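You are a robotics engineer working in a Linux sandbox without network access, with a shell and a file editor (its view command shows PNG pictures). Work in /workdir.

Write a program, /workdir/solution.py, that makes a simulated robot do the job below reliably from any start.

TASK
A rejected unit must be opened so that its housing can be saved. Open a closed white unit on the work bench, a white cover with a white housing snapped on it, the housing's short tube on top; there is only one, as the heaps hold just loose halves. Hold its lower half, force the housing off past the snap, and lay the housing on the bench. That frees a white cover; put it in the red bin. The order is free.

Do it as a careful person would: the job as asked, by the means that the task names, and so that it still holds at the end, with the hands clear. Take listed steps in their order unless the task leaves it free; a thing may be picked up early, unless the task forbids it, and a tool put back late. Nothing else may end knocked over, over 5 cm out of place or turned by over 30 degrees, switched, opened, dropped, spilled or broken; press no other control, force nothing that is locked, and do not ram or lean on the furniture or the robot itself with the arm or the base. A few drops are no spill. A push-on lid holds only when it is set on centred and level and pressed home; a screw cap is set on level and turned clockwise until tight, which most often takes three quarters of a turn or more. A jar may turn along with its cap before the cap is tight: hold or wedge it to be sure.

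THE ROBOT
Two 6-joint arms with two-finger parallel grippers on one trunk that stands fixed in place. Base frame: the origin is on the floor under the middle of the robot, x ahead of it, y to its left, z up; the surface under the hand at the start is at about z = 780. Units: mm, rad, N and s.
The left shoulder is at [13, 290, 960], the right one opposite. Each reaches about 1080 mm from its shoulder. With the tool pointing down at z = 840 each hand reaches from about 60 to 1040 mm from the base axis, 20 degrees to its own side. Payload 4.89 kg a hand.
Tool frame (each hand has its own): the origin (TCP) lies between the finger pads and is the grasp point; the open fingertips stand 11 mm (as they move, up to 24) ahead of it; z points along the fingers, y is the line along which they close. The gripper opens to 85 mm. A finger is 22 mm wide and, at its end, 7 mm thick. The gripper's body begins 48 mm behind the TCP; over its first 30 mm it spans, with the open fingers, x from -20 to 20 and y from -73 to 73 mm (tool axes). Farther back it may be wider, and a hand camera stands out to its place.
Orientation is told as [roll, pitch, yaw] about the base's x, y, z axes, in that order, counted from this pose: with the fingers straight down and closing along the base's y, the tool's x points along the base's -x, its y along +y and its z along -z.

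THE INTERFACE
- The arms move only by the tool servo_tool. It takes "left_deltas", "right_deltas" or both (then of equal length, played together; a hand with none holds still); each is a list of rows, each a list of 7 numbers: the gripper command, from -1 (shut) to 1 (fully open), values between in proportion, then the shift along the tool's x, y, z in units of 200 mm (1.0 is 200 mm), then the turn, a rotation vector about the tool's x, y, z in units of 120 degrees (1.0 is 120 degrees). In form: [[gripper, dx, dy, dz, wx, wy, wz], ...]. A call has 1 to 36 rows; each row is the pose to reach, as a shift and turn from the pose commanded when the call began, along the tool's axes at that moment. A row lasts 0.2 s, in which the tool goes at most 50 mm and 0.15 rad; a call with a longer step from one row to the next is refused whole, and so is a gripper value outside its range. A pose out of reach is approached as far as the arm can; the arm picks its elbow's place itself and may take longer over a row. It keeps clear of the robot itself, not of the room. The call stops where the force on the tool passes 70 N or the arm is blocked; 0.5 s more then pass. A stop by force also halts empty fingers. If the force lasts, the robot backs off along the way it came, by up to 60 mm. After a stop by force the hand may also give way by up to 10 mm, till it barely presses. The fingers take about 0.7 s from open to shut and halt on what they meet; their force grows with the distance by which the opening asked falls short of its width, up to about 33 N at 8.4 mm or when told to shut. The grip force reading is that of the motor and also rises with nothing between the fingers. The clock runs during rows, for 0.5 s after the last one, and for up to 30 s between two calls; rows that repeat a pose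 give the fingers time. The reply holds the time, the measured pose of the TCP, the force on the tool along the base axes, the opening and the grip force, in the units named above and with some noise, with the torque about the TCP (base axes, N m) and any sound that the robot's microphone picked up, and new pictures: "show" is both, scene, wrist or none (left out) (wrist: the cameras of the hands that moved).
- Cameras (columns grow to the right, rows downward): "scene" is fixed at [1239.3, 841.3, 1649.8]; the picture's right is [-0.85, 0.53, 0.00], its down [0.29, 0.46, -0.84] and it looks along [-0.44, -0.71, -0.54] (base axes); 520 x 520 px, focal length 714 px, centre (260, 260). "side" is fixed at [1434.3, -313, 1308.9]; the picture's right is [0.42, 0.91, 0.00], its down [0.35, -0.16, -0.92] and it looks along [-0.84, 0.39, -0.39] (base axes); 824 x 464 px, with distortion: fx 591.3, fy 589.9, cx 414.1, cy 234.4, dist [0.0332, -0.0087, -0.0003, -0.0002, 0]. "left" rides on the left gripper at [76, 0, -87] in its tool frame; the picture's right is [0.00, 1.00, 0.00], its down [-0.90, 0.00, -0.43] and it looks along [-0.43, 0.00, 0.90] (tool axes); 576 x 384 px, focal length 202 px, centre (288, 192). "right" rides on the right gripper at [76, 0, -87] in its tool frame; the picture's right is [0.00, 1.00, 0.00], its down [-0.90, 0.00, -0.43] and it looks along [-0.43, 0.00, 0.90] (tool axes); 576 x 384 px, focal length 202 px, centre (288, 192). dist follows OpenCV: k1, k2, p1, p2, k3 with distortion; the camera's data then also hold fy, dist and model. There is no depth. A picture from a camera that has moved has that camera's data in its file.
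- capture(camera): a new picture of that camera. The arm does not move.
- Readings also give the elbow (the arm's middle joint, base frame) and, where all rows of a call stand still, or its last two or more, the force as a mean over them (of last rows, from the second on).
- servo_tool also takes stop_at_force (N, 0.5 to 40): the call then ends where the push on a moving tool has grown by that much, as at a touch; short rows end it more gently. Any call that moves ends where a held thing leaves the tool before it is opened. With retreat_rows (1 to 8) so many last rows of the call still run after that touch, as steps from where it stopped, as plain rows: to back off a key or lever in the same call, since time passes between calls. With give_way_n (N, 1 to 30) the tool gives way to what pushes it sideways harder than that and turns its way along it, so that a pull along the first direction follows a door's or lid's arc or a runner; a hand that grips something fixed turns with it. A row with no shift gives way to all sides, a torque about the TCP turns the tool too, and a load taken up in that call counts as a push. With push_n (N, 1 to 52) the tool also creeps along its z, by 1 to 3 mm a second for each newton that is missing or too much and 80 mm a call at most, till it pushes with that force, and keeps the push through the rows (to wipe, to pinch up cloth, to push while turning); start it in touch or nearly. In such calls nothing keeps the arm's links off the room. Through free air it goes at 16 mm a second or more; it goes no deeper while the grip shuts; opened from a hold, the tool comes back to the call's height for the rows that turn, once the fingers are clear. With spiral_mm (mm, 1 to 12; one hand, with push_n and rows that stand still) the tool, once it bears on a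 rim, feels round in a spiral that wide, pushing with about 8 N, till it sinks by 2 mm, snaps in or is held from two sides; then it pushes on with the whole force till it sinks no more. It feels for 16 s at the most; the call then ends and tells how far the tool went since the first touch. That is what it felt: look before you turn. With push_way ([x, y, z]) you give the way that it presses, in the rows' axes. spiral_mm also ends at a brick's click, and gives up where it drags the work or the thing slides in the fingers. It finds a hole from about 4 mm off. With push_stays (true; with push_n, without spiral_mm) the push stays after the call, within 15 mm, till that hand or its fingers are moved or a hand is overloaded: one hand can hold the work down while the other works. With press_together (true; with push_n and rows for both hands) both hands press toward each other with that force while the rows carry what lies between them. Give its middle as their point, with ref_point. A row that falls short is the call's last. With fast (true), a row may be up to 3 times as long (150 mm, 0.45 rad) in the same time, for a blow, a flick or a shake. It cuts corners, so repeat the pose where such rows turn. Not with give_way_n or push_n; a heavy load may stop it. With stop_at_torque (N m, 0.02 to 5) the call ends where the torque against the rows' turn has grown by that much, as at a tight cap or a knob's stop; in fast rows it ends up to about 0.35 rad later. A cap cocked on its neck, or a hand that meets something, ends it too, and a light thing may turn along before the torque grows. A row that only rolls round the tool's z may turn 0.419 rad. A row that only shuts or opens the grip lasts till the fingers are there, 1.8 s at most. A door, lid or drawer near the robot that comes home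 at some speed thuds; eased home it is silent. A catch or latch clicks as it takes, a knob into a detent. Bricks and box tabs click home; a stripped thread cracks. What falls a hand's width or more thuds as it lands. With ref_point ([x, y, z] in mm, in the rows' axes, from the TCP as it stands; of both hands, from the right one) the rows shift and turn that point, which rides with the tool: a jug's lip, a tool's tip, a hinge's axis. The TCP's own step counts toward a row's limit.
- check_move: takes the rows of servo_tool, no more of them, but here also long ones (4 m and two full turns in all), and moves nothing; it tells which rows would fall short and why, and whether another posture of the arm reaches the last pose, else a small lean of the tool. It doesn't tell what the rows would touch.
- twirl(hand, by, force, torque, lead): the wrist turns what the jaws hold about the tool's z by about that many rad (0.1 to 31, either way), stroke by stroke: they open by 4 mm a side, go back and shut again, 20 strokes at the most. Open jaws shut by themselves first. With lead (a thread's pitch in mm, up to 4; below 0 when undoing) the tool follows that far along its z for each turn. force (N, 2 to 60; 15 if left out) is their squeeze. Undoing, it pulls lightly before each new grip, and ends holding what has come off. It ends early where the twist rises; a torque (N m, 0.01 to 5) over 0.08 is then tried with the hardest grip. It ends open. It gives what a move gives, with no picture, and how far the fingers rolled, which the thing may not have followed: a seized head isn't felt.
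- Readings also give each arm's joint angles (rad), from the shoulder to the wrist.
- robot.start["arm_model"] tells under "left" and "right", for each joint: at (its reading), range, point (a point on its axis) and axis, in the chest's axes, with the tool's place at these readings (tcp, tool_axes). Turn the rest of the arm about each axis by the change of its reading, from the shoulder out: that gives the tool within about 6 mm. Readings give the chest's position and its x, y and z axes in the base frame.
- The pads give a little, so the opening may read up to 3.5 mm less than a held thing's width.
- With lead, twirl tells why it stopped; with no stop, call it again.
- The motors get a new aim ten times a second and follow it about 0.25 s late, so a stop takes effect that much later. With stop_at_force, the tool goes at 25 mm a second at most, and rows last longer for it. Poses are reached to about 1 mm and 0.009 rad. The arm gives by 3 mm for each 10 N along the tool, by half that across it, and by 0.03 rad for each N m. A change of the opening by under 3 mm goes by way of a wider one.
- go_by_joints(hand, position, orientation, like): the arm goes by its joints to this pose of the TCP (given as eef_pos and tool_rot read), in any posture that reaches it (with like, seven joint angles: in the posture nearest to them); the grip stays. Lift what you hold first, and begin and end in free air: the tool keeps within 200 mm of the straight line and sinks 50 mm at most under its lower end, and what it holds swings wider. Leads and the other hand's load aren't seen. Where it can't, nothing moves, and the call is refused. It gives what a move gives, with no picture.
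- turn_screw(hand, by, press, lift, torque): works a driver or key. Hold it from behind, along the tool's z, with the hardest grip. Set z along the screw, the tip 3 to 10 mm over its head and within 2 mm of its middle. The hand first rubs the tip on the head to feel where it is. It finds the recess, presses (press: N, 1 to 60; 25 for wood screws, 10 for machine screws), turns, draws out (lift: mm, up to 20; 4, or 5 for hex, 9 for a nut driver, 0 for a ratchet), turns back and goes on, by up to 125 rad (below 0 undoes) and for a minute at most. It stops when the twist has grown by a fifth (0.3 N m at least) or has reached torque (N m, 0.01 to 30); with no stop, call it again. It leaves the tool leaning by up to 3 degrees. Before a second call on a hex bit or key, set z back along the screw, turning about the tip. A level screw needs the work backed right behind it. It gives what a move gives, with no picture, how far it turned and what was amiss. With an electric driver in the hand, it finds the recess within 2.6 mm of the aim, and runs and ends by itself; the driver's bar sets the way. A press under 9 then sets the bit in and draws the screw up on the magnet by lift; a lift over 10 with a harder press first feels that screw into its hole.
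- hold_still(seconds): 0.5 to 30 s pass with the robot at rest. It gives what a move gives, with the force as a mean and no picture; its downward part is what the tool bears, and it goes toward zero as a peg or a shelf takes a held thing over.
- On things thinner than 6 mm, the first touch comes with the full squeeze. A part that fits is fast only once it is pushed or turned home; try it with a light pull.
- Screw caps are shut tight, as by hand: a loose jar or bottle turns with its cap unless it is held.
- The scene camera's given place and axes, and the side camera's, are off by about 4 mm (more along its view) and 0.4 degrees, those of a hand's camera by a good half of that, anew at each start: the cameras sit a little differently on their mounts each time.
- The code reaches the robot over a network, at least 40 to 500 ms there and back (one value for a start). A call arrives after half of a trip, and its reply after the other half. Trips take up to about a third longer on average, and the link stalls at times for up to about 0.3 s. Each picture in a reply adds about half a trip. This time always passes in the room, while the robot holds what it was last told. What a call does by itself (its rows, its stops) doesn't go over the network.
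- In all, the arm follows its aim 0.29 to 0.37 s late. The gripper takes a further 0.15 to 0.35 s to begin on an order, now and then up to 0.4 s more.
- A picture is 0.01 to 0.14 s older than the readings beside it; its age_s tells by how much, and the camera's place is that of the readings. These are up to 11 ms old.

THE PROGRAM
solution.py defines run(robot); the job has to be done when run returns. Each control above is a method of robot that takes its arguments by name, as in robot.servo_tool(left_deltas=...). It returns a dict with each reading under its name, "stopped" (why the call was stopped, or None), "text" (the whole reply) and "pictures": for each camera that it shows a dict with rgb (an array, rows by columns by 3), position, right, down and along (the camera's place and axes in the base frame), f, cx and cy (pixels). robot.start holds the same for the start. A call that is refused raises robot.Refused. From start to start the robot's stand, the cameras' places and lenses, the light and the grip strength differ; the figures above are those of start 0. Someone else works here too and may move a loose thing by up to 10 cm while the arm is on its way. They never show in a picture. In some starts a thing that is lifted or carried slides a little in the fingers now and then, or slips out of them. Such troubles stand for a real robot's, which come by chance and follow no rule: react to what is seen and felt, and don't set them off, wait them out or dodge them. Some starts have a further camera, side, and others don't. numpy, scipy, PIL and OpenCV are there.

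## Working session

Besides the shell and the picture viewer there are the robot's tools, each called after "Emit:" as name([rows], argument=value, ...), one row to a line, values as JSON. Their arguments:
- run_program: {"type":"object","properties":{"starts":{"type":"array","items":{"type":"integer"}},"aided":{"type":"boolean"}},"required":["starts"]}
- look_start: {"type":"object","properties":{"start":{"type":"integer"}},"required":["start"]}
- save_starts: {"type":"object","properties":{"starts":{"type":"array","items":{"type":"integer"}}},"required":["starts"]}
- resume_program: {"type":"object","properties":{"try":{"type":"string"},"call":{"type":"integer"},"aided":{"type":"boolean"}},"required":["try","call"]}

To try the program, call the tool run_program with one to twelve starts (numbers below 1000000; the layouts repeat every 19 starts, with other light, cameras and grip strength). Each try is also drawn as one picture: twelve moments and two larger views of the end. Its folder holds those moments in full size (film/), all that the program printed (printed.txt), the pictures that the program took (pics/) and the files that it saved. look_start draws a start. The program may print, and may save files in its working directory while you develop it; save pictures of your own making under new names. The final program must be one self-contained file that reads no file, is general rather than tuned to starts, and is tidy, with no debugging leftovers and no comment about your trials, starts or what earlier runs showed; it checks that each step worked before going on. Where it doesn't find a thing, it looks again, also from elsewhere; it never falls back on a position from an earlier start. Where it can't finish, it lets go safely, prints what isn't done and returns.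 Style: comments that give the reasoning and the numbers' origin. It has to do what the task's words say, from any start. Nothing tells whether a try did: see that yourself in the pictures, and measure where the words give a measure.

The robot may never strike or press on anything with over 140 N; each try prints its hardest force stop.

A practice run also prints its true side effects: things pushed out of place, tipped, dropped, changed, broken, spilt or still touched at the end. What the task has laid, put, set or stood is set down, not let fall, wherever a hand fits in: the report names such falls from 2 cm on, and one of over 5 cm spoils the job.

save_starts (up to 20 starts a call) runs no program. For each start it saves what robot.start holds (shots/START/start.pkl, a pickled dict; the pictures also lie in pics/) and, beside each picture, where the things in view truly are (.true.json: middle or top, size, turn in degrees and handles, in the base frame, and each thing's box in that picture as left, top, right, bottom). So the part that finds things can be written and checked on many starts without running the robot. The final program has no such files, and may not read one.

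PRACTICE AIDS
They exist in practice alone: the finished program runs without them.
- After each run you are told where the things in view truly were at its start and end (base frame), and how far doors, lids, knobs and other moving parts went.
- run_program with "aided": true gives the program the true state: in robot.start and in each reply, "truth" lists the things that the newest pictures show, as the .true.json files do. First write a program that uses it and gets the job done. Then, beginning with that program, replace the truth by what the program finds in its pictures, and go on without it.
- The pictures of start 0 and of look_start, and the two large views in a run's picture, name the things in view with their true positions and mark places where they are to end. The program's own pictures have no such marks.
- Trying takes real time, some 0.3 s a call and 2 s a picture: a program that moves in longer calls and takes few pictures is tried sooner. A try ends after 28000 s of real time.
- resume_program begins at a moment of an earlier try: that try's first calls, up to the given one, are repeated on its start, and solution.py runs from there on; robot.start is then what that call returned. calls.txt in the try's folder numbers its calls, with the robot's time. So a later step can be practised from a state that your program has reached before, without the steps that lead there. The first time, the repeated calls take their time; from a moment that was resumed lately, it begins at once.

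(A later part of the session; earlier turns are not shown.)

Emit:
run_program(starts=[91,92,93,94,95,96,97,98,99,115,116,117], aided=false)

```text
start 91: the program ran to its end; ended at 140 s after 76 calls; force stops 0; side effects: none; picture: runs/058_start91/film.png
truly, at the start (base frame, mm): plastic cover middle [541.0, -157.0, 789.0], turned -89.0 degrees; reject bin middle [850.0, 115.0, 842.0], turned -90.0 degrees; spray bottle trigger middle [720.0, -353.0, 1005.0], turned to -0.0 degrees (shut 0.0, open 20.0); spray bottle middle [720.0, -390.0, 915.0], turned -90.0 degrees; plastic housing middle [545.0, -147.0, 814.0], turned -89.0 degrees; ink pad middle [729.0, -250.0, 784.0], turned -90.0 degrees; lot card middle [735.0, -105.0, 781.0], turned -87.0 degrees; ink pad lid middle [803.0, -250.0, 783.0], turned to -0.0 degrees (shut 180.0, open 0.0); empty tape core middle [680.0, 0.0, 785.0], turned -90.0 degrees
truly, at the end (base frame, mm): plastic cover middle [871.0, 113.0, 794.0], turned 81.0 degrees; reject bin middle [850.0, 115.0, 842.0], turned -90.0 degrees; spray bottle trigger middle [720.0, -353.0, 1005.0], turned to -0.0 degrees (shut 0.0, open 20.0); plastic housing middle [532.0, -112.0, 797.0], turned -90.0 degrees; spray bottle middle [720.0, -390.0, 915.0], turned -90.0 degrees
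truly, parts that move: spray bottle trigger turns from 0 (shut) to 20 (open) degrees: -0 at the start, -0 to -0 on the way, -0 at the end; ink pad lid turns from 180 (shut) to 0 (open) degrees: -0 at the start, -0 to -0 on the way, -0 at the end
Done: housing on the bench, cover in the red bin.

start 92: the program ran to its end; ended at 193 s after 104 calls; force stops 0; side effects: none; picture: runs/058_start92/film.png
truly, at the start (base frame, mm): plastic cover middle [541.0, -157.0, 789.0], turned -89.0 degrees; reject bin middle [850.0, 115.0, 842.0], turned -90.0 degrees; spray bottle trigger middle [720.0, -353.0, 1005.0], turned to -0.0 degrees (shut 0.0, open 20.0); spray bottle middle [720.0, -390.0, 915.0], turned -90.0 degrees; plastic housing middle [545.0, -147.0, 814.0], turned -89.0 degrees; ink pad middle [729.0, -250.0, 784.0], turned -90.0 degrees
truly, at the end (base frame, mm): plastic cover middle [805.0, 102.0, 793.0], turned -63.0 degrees; reject bin middle [850.0, 115.0, 842.0], turned -90.0 degrees; spray bottle trigger middle [720.0, -353.0, 1005.0], turned to -0.0 degrees (shut 0.0, open 20.0); plastic housing middle [481.0, -115.0, 797.0], turned -87.0 degrees; spray bottle middle [720.0, -390.0, 915.0], turned -90.0 degrees
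truly, parts that move: spray bottle trigger turns from 0 (shut) to 20 (open) degrees: -0 at the start, -0 to -0 on the way, -0 at the end; ink pad lid turns from 180 (shut) to 0 (open) degrees: -0 at the start, -0 to -0 on the way, -0 at the end
Setback: stopped in row 1 (right hand): the held thing left the tool; the commanded pose is now the measured one
Setback: the cover slipped out of the left hand
Setback: the cover slipped out of the left hand
Done: housing on the bench, cover in the red bin.

start 93: the program ran to its end; ended at 123 s after 75 calls; force stops 0; side effects: none; picture: runs/058_start93/film.png
truly, at the start (base frame, mm): plastic cover middle [541.0, -157.0, 789.0], turned -89.0 degrees; reject bin middle [850.0, 115.0, 842.0], turned -90.0 degrees; spray bottle trigger middle [720.0, -353.0, 1005.0], turned to -0.0 degrees (shut 0.0, open 20.0); plastic housing middle [545.0, -147.0, 814.0], turned -89.0 degrees; spray bottle middle [720.0, -390.0, 915.0], turned -90.0 degrees; empty tape core middle [680.0, 0.0, 785.0], turned -90.0 degrees
truly, at the end (base frame, mm): plastic cover middle [866.0, 110.0, 794.0], turned 82.0 degrees; reject bin middle [850.0, 115.0, 842.0], turned -90.0 degrees; spray bottle trigger middle [720.0, -353.0, 1005.0], turned to -0.0 degrees (shut 0.0, open 20.0); plastic housing middle [525.0, -106.0, 797.0], turned -89.0 degrees; spray bottle middle [720.0, -390.0, 915.0], turned -90.0 degrees
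truly, parts that move: spray bottle trigger turns from 0 (shut) to 20 (open) degrees: -0 at the start, -0 to -0 on the way, -0 at the end; ink pad lid turns from 180 (shut) to 0 (open) degrees: -0 at the start, -0 to -0 on the way, -0 at the end
Done: housing on the bench, cover in the red bin.

start 94: the program ran to its end; ended at 116 s after 72 calls; force stops 0; side effects: none; picture: runs/058_start94/film.png
truly, at the start (base frame, mm): plastic cover middle [541.0, -157.0, 789.0], turned -89.0 degrees; reject bin middle [850.0, 115.0, 842.0], turned -90.0 degrees; spray bottle trigger middle [720.0, -353.0, 1005.0], turned to -0.0 degrees (shut 0.0, open 20.0); plastic housing middle [545.0, -147.0, 814.0], turned -89.0 degrees; spray bottle middle [720.0, -390.0, 915.0], turned -90.0 degrees
truly, at the end (base frame, mm): plastic cover middle [869.0, 108.0, 794.0], turned 84.0 degrees; reject bin middle [850.0, 115.0, 842.0], turned -90.0 degrees; spray bottle trigger middle [720.0, -353.0, 1005.0], turned to -0.0 degrees (shut 0.0, open 20.0); plastic housing middle [524.0, -111.0, 797.0], turned -90.0 degrees; spray bottle middle [720.0, -390.0, 915.0], turned -90.0 degrees
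truly, parts that move: spray bottle trigger turns from 0 (shut) to 20 (open) degrees: -0 at the start, -0 to -0 on the way, -0 at the end; ink pad lid turns from 180 (shut) to 0 (open) degrees: -0 at the start, -0 to -0 on the way, -0 at the end; top bench drawer unit drawer slides from 0 (shut) to 455 (open) mm: 0 at the start, 0 to 0 on the way, 0 at the end
Done: housing on the bench, cover in the red bin.

start 95: the program ran to its end; ended at 196 s after 116 calls; force stops 0; side effects: none; picture: runs/058_start95/film.png
truly, at the start (base frame, mm): plastic cover middle [641.0, -157.0, 789.0], turned -89.0 degrees; reject bin middle [950.0, 115.0, 842.0], turned -90.0 degrees; spray bottle trigger middle [820.0, -353.0, 1005.0], turned to -0.0 degrees (shut 0.0, open 20.0); plastic housing middle [645.0, -147.0, 814.0], turned -89.0 degrees
truly, at the end (base frame, mm): plastic cover middle [973.0, 111.0, 794.0], turned 83.0 degrees; reject bin middle [950.0, 115.0, 842.0], turned -90.0 degrees; plastic housing middle [616.0, -113.0, 797.0], turned -84.0 degrees; spray bottle trigger middle [820.0, -353.0, 1005.0], turned to -0.0 degrees (shut 0.0, open 20.0)
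truly, parts that move: spray bottle trigger turns from 0 (shut) to 20 (open) degrees: -0 at the start, -0 to -0 on the way, -0 at the end; ink pad lid turns from 180 (shut) to 0 (open) degrees: -0 at the start, -0 to -0 on the way, -0 at the end; top bench drawer unit drawer slides from 0 (shut) to 455 (open) mm: 0 at the start, 0 to 0 on the way, 0 at the end
Setback: too little of the tube is left between the pads
Done: housing on the bench, cover in the red bin.

start 96: the program ran to its end; ended at 216 s after 133 calls; force stops 0; side effects: none; picture: runs/058_start96/film.png
truly, at the start (base frame, mm): plastic cover middle [591.0, -157.0, 789.0], turned -89.0 degrees; reject bin middle [900.0, 115.0, 842.0], turned -90.0 degrees; spray bottle trigger middle [770.0, -354.0, 1005.0], turned to -0.0 degrees (shut 0.0, open 20.0); plastic housing middle [595.0, -147.0, 814.0], turned -89.0 degrees; spray bottle middle [770.0, -390.0, 915.0], turned -90.0 degrees; ink pad middle [779.0, -250.0, 784.0], turned -90.0 degrees
truly, at the end (base frame, mm): plastic cover middle [892.0, 134.0, 793.0], turned -84.0 degrees; reject bin middle [900.0, 115.0, 842.0], turned -90.0 degrees; plastic housing middle [515.0, -168.0, 797.0], turned -89.0 degrees; spray bottle trigger middle [770.0, -354.0, 1005.0], turned to -0.0 degrees (shut 0.0, open 20.0); spray bottle middle [770.0, -390.0, 915.0], turned -90.0 degrees
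truly, parts that move: spray bottle trigger turns from 0 (shut) to 20 (open) degrees: -0 at the start, -0 to -0 on the way, -0 at the end; ink pad lid turns from 180 (shut) to 0 (open) degrees: -0 at the start, -0 to -0 on the way, -0 at the end; top bench drawer unit drawer slides from 0 (shut) to 455 (open) mm: 0 at the start, 0 to 0 on the way, 0 at the end
Setback: the unit slipped out of the right hand
Setback: the unit slipped out of the right hand
Done: housing on the bench, cover in the red bin.

start 97: the program ran to its end; ended at 152 s after 91 calls; force stops 0; side effects: none; picture: runs/058_start97/film.png
truly, at the start (base frame, mm): plastic cover middle [541.0, -157.0, 789.0], turned -89.0 degrees; reject bin middle [850.0, 115.0, 842.0], turned -90.0 degrees; spray bottle trigger middle [720.0, -353.0, 1005.0], turned to -0.0 degrees (shut 0.0, open 20.0); plastic housing middle [545.0, -147.0, 814.0], turned -89.0 degrees; spray bottle middle [720.0, -390.0, 915.0], turned -90.0 degrees
truly, at the end (base frame, mm): plastic cover middle [870.0, 97.0, 794.0], turned 83.0 degrees; reject bin middle [850.0, 115.0, 842.0], turned -90.0 degrees; spray bottle trigger middle [720.0, -353.0, 1005.0], turned to -0.0 degrees (shut 0.0, open 20.0); plastic housing middle [517.0, -107.0, 797.0], turned -86.0 degrees; spray bottle middle [720.0, -390.0, 915.0], turned -90.0 degrees
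truly, parts that move: spray bottle trigger turns from 0 (shut) to 20 (open) degrees: -0 at the start, -0 to -0 on the way, -0 at the end; ink pad lid turns from 180 (shut) to 0 (open) degrees: -0 at the start, -0 to -0 on the way, -0 at the end
Setback: the unit slipped out of the right hand
Done: housing on the bench, cover in the red bin.

start 98: the program ran to its end; ended at 121 s after 75 calls; force stops 0; side effects: none; picture: runs/058_start98/film.png
truly, at the start (base frame, mm): plastic cover middle [641.0, -157.0, 789.0], turned -89.0 degrees; reject bin middle [950.0, 115.0, 842.0], turned -90.0 degrees; spray bottle trigger middle [820.0, -353.0, 1005.0], turned to -0.0 degrees (shut 0.0, open 20.0); plastic housing middle [645.0, -147.0, 814.0], turned -89.0 degrees
truly, at the end (base frame, mm): plastic cover middle [970.0, 113.0, 794.0], turned 82.0 degrees; reject bin middle [950.0, 115.0, 842.0], turned -90.0 degrees; plastic housing middle [631.0, -107.0, 797.0], turned -89.0 degrees; spray bottle trigger middle [820.0, -353.0, 1005.0], turned to -0.0 degrees (shut 0.0, open 20.0)
truly, parts that move: spray bottle trigger turns from 0 (shut) to 20 (open) degrees: -0 at the start, -0 to -0 on the way, -0 at the end; ink pad lid turns from 180 (shut) to 0 (open) degrees: -0 at the start, -0 to -0 on the way, -0 at the end
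Done: housing on the bench, cover in the red bin.

start 99: the program ran to its end; ended at 149 s after 76 calls; force stops 0; side effects: none; picture: runs/058_start99/film.png
truly, at the start (base frame, mm): plastic cover middle [591.0, -157.0, 789.0], turned -89.0 degrees; reject bin middle [900.0, 115.0, 842.0], turned -90.0 degrees; spray bottle trigger middle [770.0, -354.0, 1005.0], turned to -0.0 degrees (shut 0.0, open 20.0); plastic housing middle [595.0, -147.0, 814.0], turned -89.0 degrees; spray bottle middle [770.0, -390.0, 915.0], turned -90.0 degrees
truly, at the end (base frame, mm): plastic cover middle [917.0, 110.0, 794.0], turned 83.0 degrees; reject bin middle [900.0, 115.0, 842.0], turned -90.0 degrees; spray bottle trigger middle [770.0, -354.0, 1005.0], turned to -0.0 degrees (shut 0.0, open 20.0); plastic housing middle [576.0, -112.0, 797.0], turned -90.0 degrees; spray bottle middle [770.0, -390.0, 915.0], turned -90.0 degrees
truly, parts that move: spray bottle trigger turns from 0 (shut) to 20 (open) degrees: -0 at the start, -0 to -0 on the way, -0 at the end; ink pad lid turns from 180 (shut) to 0 (open) degrees: -0 at the start, -0 to -0 on the way, -0 at the end
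Done: housing on the bench, cover in the red bin.

start 115: the program ran to its end; ended at 157 s after 80 calls; force stops 0; side effects: none; picture: runs/058_start115/film.png
truly, at the start (base frame, mm): plastic cover middle [591.0, -157.0, 789.0], turned -89.0 degrees; reject bin middle [900.0, 115.0, 842.0], turned -90.0 degrees; spray bottle trigger middle [770.0, -354.0, 1005.0], turned to -0.0 degrees (shut 0.0, open 20.0); plastic cover middle [805.0, 367.0, 805.0], turned -71.0 degrees; plastic housing middle [595.0, -147.0, 814.0], turned -89.0 degrees; plastic cover middle [881.0, 435.0, 854.0], turned 115.0 degrees; plastic cover middle [850.0, 366.0, 809.0], turned -25.0 degrees; plastic cover middle [824.0, 431.0, 802.0], turned -127.0 degrees; plastic cover middle [855.0, 425.0, 794.0], turned 153.0 degrees; spray bottle middle [770.0, -390.0, 915.0], turned -90.0 degrees; black pawl middle [879.0, 257.0, 782.0], turned -14.0 degrees; black pawl middle [886.0, 283.0, 786.0], turned -158.0 degrees; black pawl middle [885.0, 271.0, 784.0], turned -79.0 degrees; black pawl middle [890.0, 245.0, 788.0], turned -120.0 degrees
truly, at the end (base frame, mm): plastic cover middle [920.0, 114.0, 794.0], turned 82.0 degrees; reject bin middle [900.0, 115.0, 842.0], turned -90.0 degrees; spray bottle trigger middle [770.0, -354.0, 1005.0], turned to -0.0 degrees (shut 0.0, open 20.0); plastic housing middle [622.0, -115.0, 797.0], turned -90.0 degrees; spray bottle middle [770.0, -390.0, 915.0], turned -90.0 degrees
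truly, parts that move: spray bottle trigger turns from 0 (shut) to 20 (open) degrees: -0 at the start, -0 to -0 on the way, -0 at the end; ink pad lid turns from 180 (shut) to 0 (open) degrees: -0 at the start, -0 to -0 on the way, -0 at the end; top bench drawer unit drawer slides from 0 (shut) to 455 (open) mm: 0 at the start, 0 to 0 on the way, 0 at the end
Done: housing on the bench, cover in the red bin.

start 116: the program ran to its end; ended at 117 s after 75 calls; force stops 0; side effects: none; picture: runs/058_start116/film.png
truly, at the start (base frame, mm): plastic cover middle [541.0, -157.0, 789.0], turned -89.0 degrees; reject bin middle [850.0, 115.0, 842.0], turned -90.0 degrees; spray bottle trigger middle [720.0, -353.0, 1005.0], turned to -0.0 degrees (shut 0.0, open 20.0); plastic housing middle [545.0, -147.0, 814.0], turned -89.0 degrees; spray bottle middle [720.0, -390.0, 915.0], turned -90.0 degrees
truly, at the end (base frame, mm): plastic cover middle [877.0, 116.0, 794.0], turned 86.0 degrees; reject bin middle [850.0, 115.0, 842.0], turned -90.0 degrees; spray bottle trigger middle [720.0, -353.0, 1005.0], turned to -0.0 degrees (shut 0.0, open 20.0); plastic housing middle [532.0, -114.0, 797.0], turned -90.0 degrees; spray bottle middle [720.0, -390.0, 915.0], turned -90.0 degrees
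truly, parts that move: spray bottle trigger turns from 0 (shut) to 20 (open) degrees: -0 at the start, -0 to -0 on the way, -0 at the end; ink pad lid turns from 180 (shut) to 0 (open) degrees: -0 at the start, -0 to -0 on the way, -0 at the end
Done: housing on the bench, cover in the red bin.

start 117: the program ran to its end; ended at 258 s after 145 calls; force stops 0; side effects: none; picture: runs/058_start117/film.png
truly, at the start (base frame, mm): plastic cover middle [641.0, -157.0, 789.0], turned -89.0 degrees; reject bin middle [950.0, 115.0, 842.0], turned -90.0 degrees; spray bottle trigger middle [820.0, -354.0, 1005.0], turned to -0.0 degrees (shut 0.0, open 20.0); spray bottle middle [820.0, -390.0, 915.0], turned -90.0 degrees; plastic housing middle [645.0, -147.0, 814.0], turned -89.0 degrees; ink pad middle [829.0, -250.0, 784.0], turned -90.0 degrees; ink pad lid middle [903.0, -250.0, 783.0], turned to -0.0 degrees (shut 180.0, open 0.0)
truly, at the end (base frame, mm): plastic cover middle [959.0, 134.0, 793.0], turned -86.0 degrees; reject bin middle [950.0, 115.0, 842.0], turned -90.0 degrees; plastic housing middle [613.0, -164.0, 797.0], turned -91.0 degrees; spray bottle trigger middle [820.0, -354.0, 1005.0], turned to -0.0 degrees (shut 0.0, open 20.0)
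truly, parts that move: spray bottle trigger turns from 0 (shut) to 20 (open) degrees: -0 at the start, -0 to -0 on the way, -0 at the end; ink pad lid turns from 180 (shut) to 0 (open) degrees: -0 at the start, -0 to -0 on the way, -0 at the end; top bench drawer unit drawer slides from 0 (shut) to 455 (open) mm: 0 at the start, 0 to 0 on the way, 0 at the end
Setback: the cover slipped out of the left hand
Done: housing on the bench, cover in the red bin.
```

```bash
cd /workdir; for r in 057_start81 057_start84 057_start89 058_start92 058_start117 058_start94; do echo "$r: $(ls runs/$r/pics/*.png | xargs -n1 basename | sed 's/.png//' | tail -12 | tr '\n' ' ')"; done; cmp solution.py runs/058_start117/solution.py && echo "solution.py is the tested version"; grep -l "slipped" runs/05[78]_*/printed.txt | wc -l
```

```text
057_start81: 004_right 009_right 023_left 024_right 042_right 050_right 056_right 062_left 067_left 078_left 081_left 084_left 
057_start84: 086_right 091_right 105_left 106_right 124_right 131_right 136_right 141_left 145_left 156_left 159_left 162_left 
057_start89: 092_left 093_right 096_left 101_left 117_left 118_right 123_left 134_left 139_left 154_left 158_left 161_left 
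058_start92: 052_left 053_right 073_right 080_right 085_right 091_left 092_right 098_left 111_left 121_left 124_left 128_left 
058_start117: 110_right 117_right 122_right 128_left 129_right 131_left 136_left 149_left 154_left 167_left 170_left 173_left 
058_start94: 003_right 008_right 023_left 024_right 044_right 052_right 057_right 063_left 067_left 082_left 086_left 089_left 
solution.py is the tested version
8
```

View /workdir/runs/058_start92/film.png

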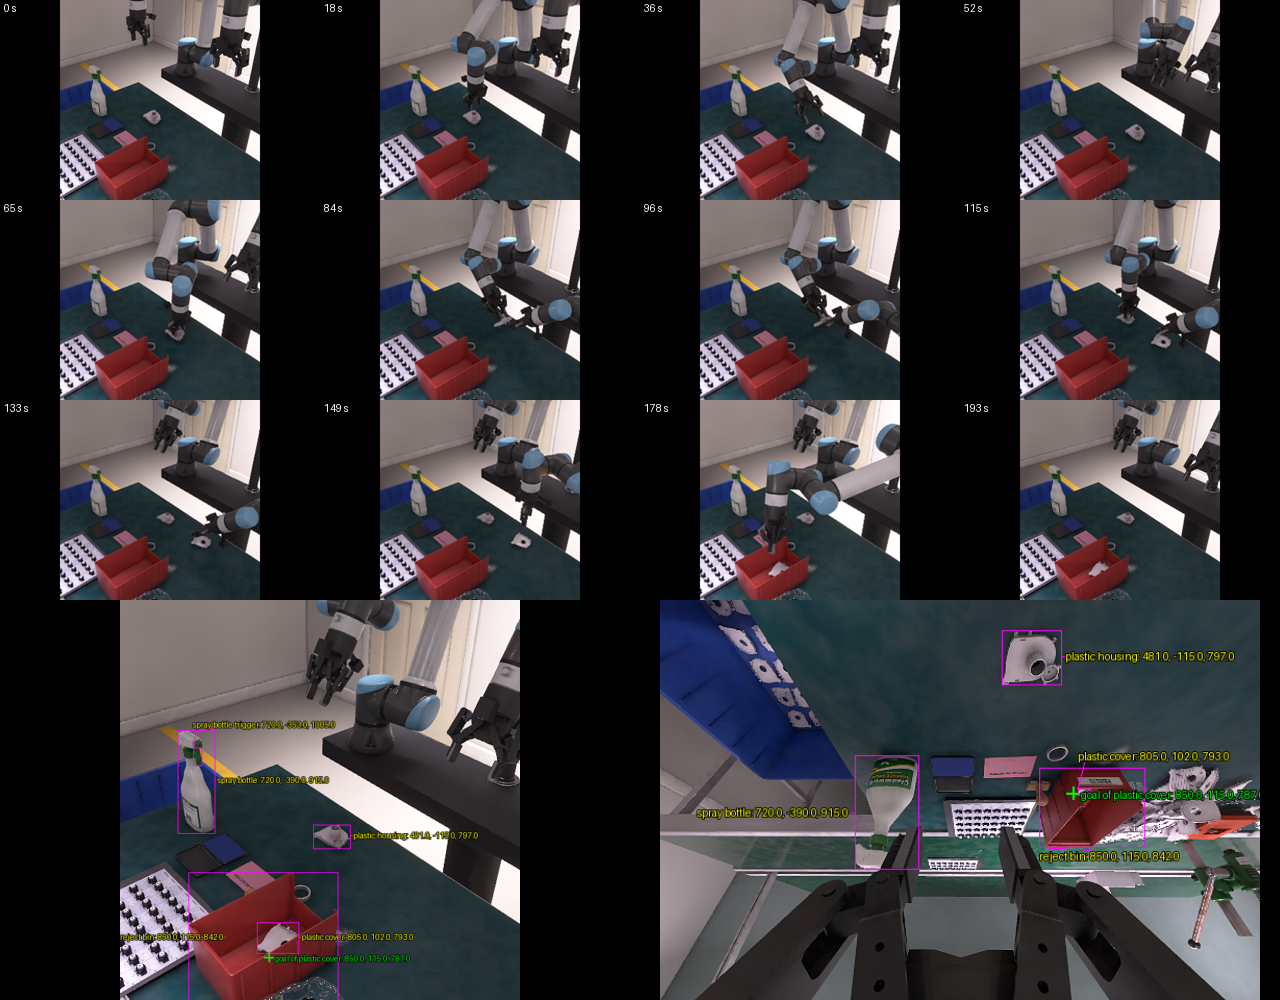

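View /workdir/runs/057_start89/film.png

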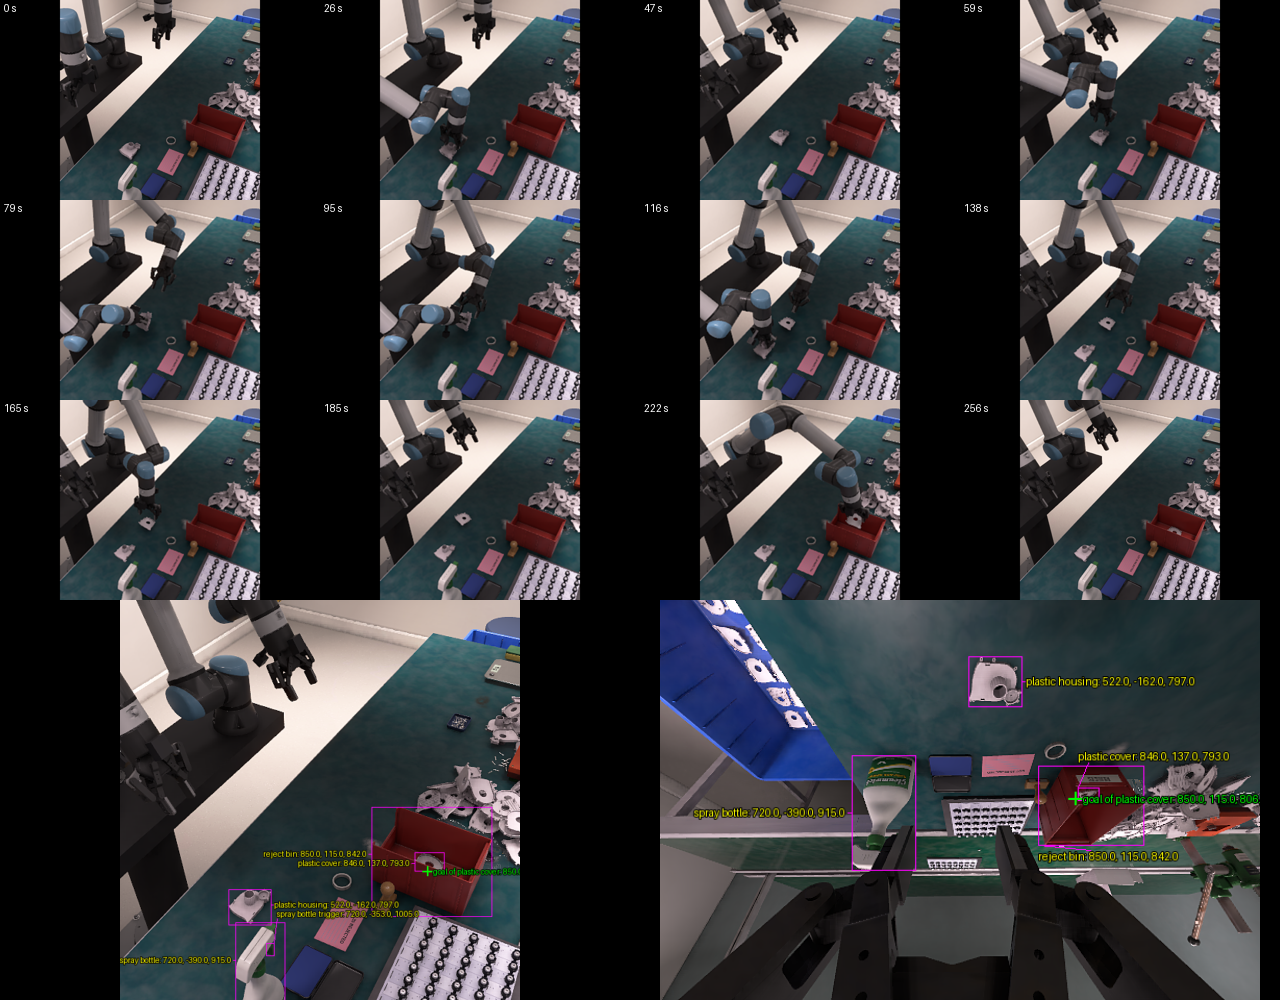

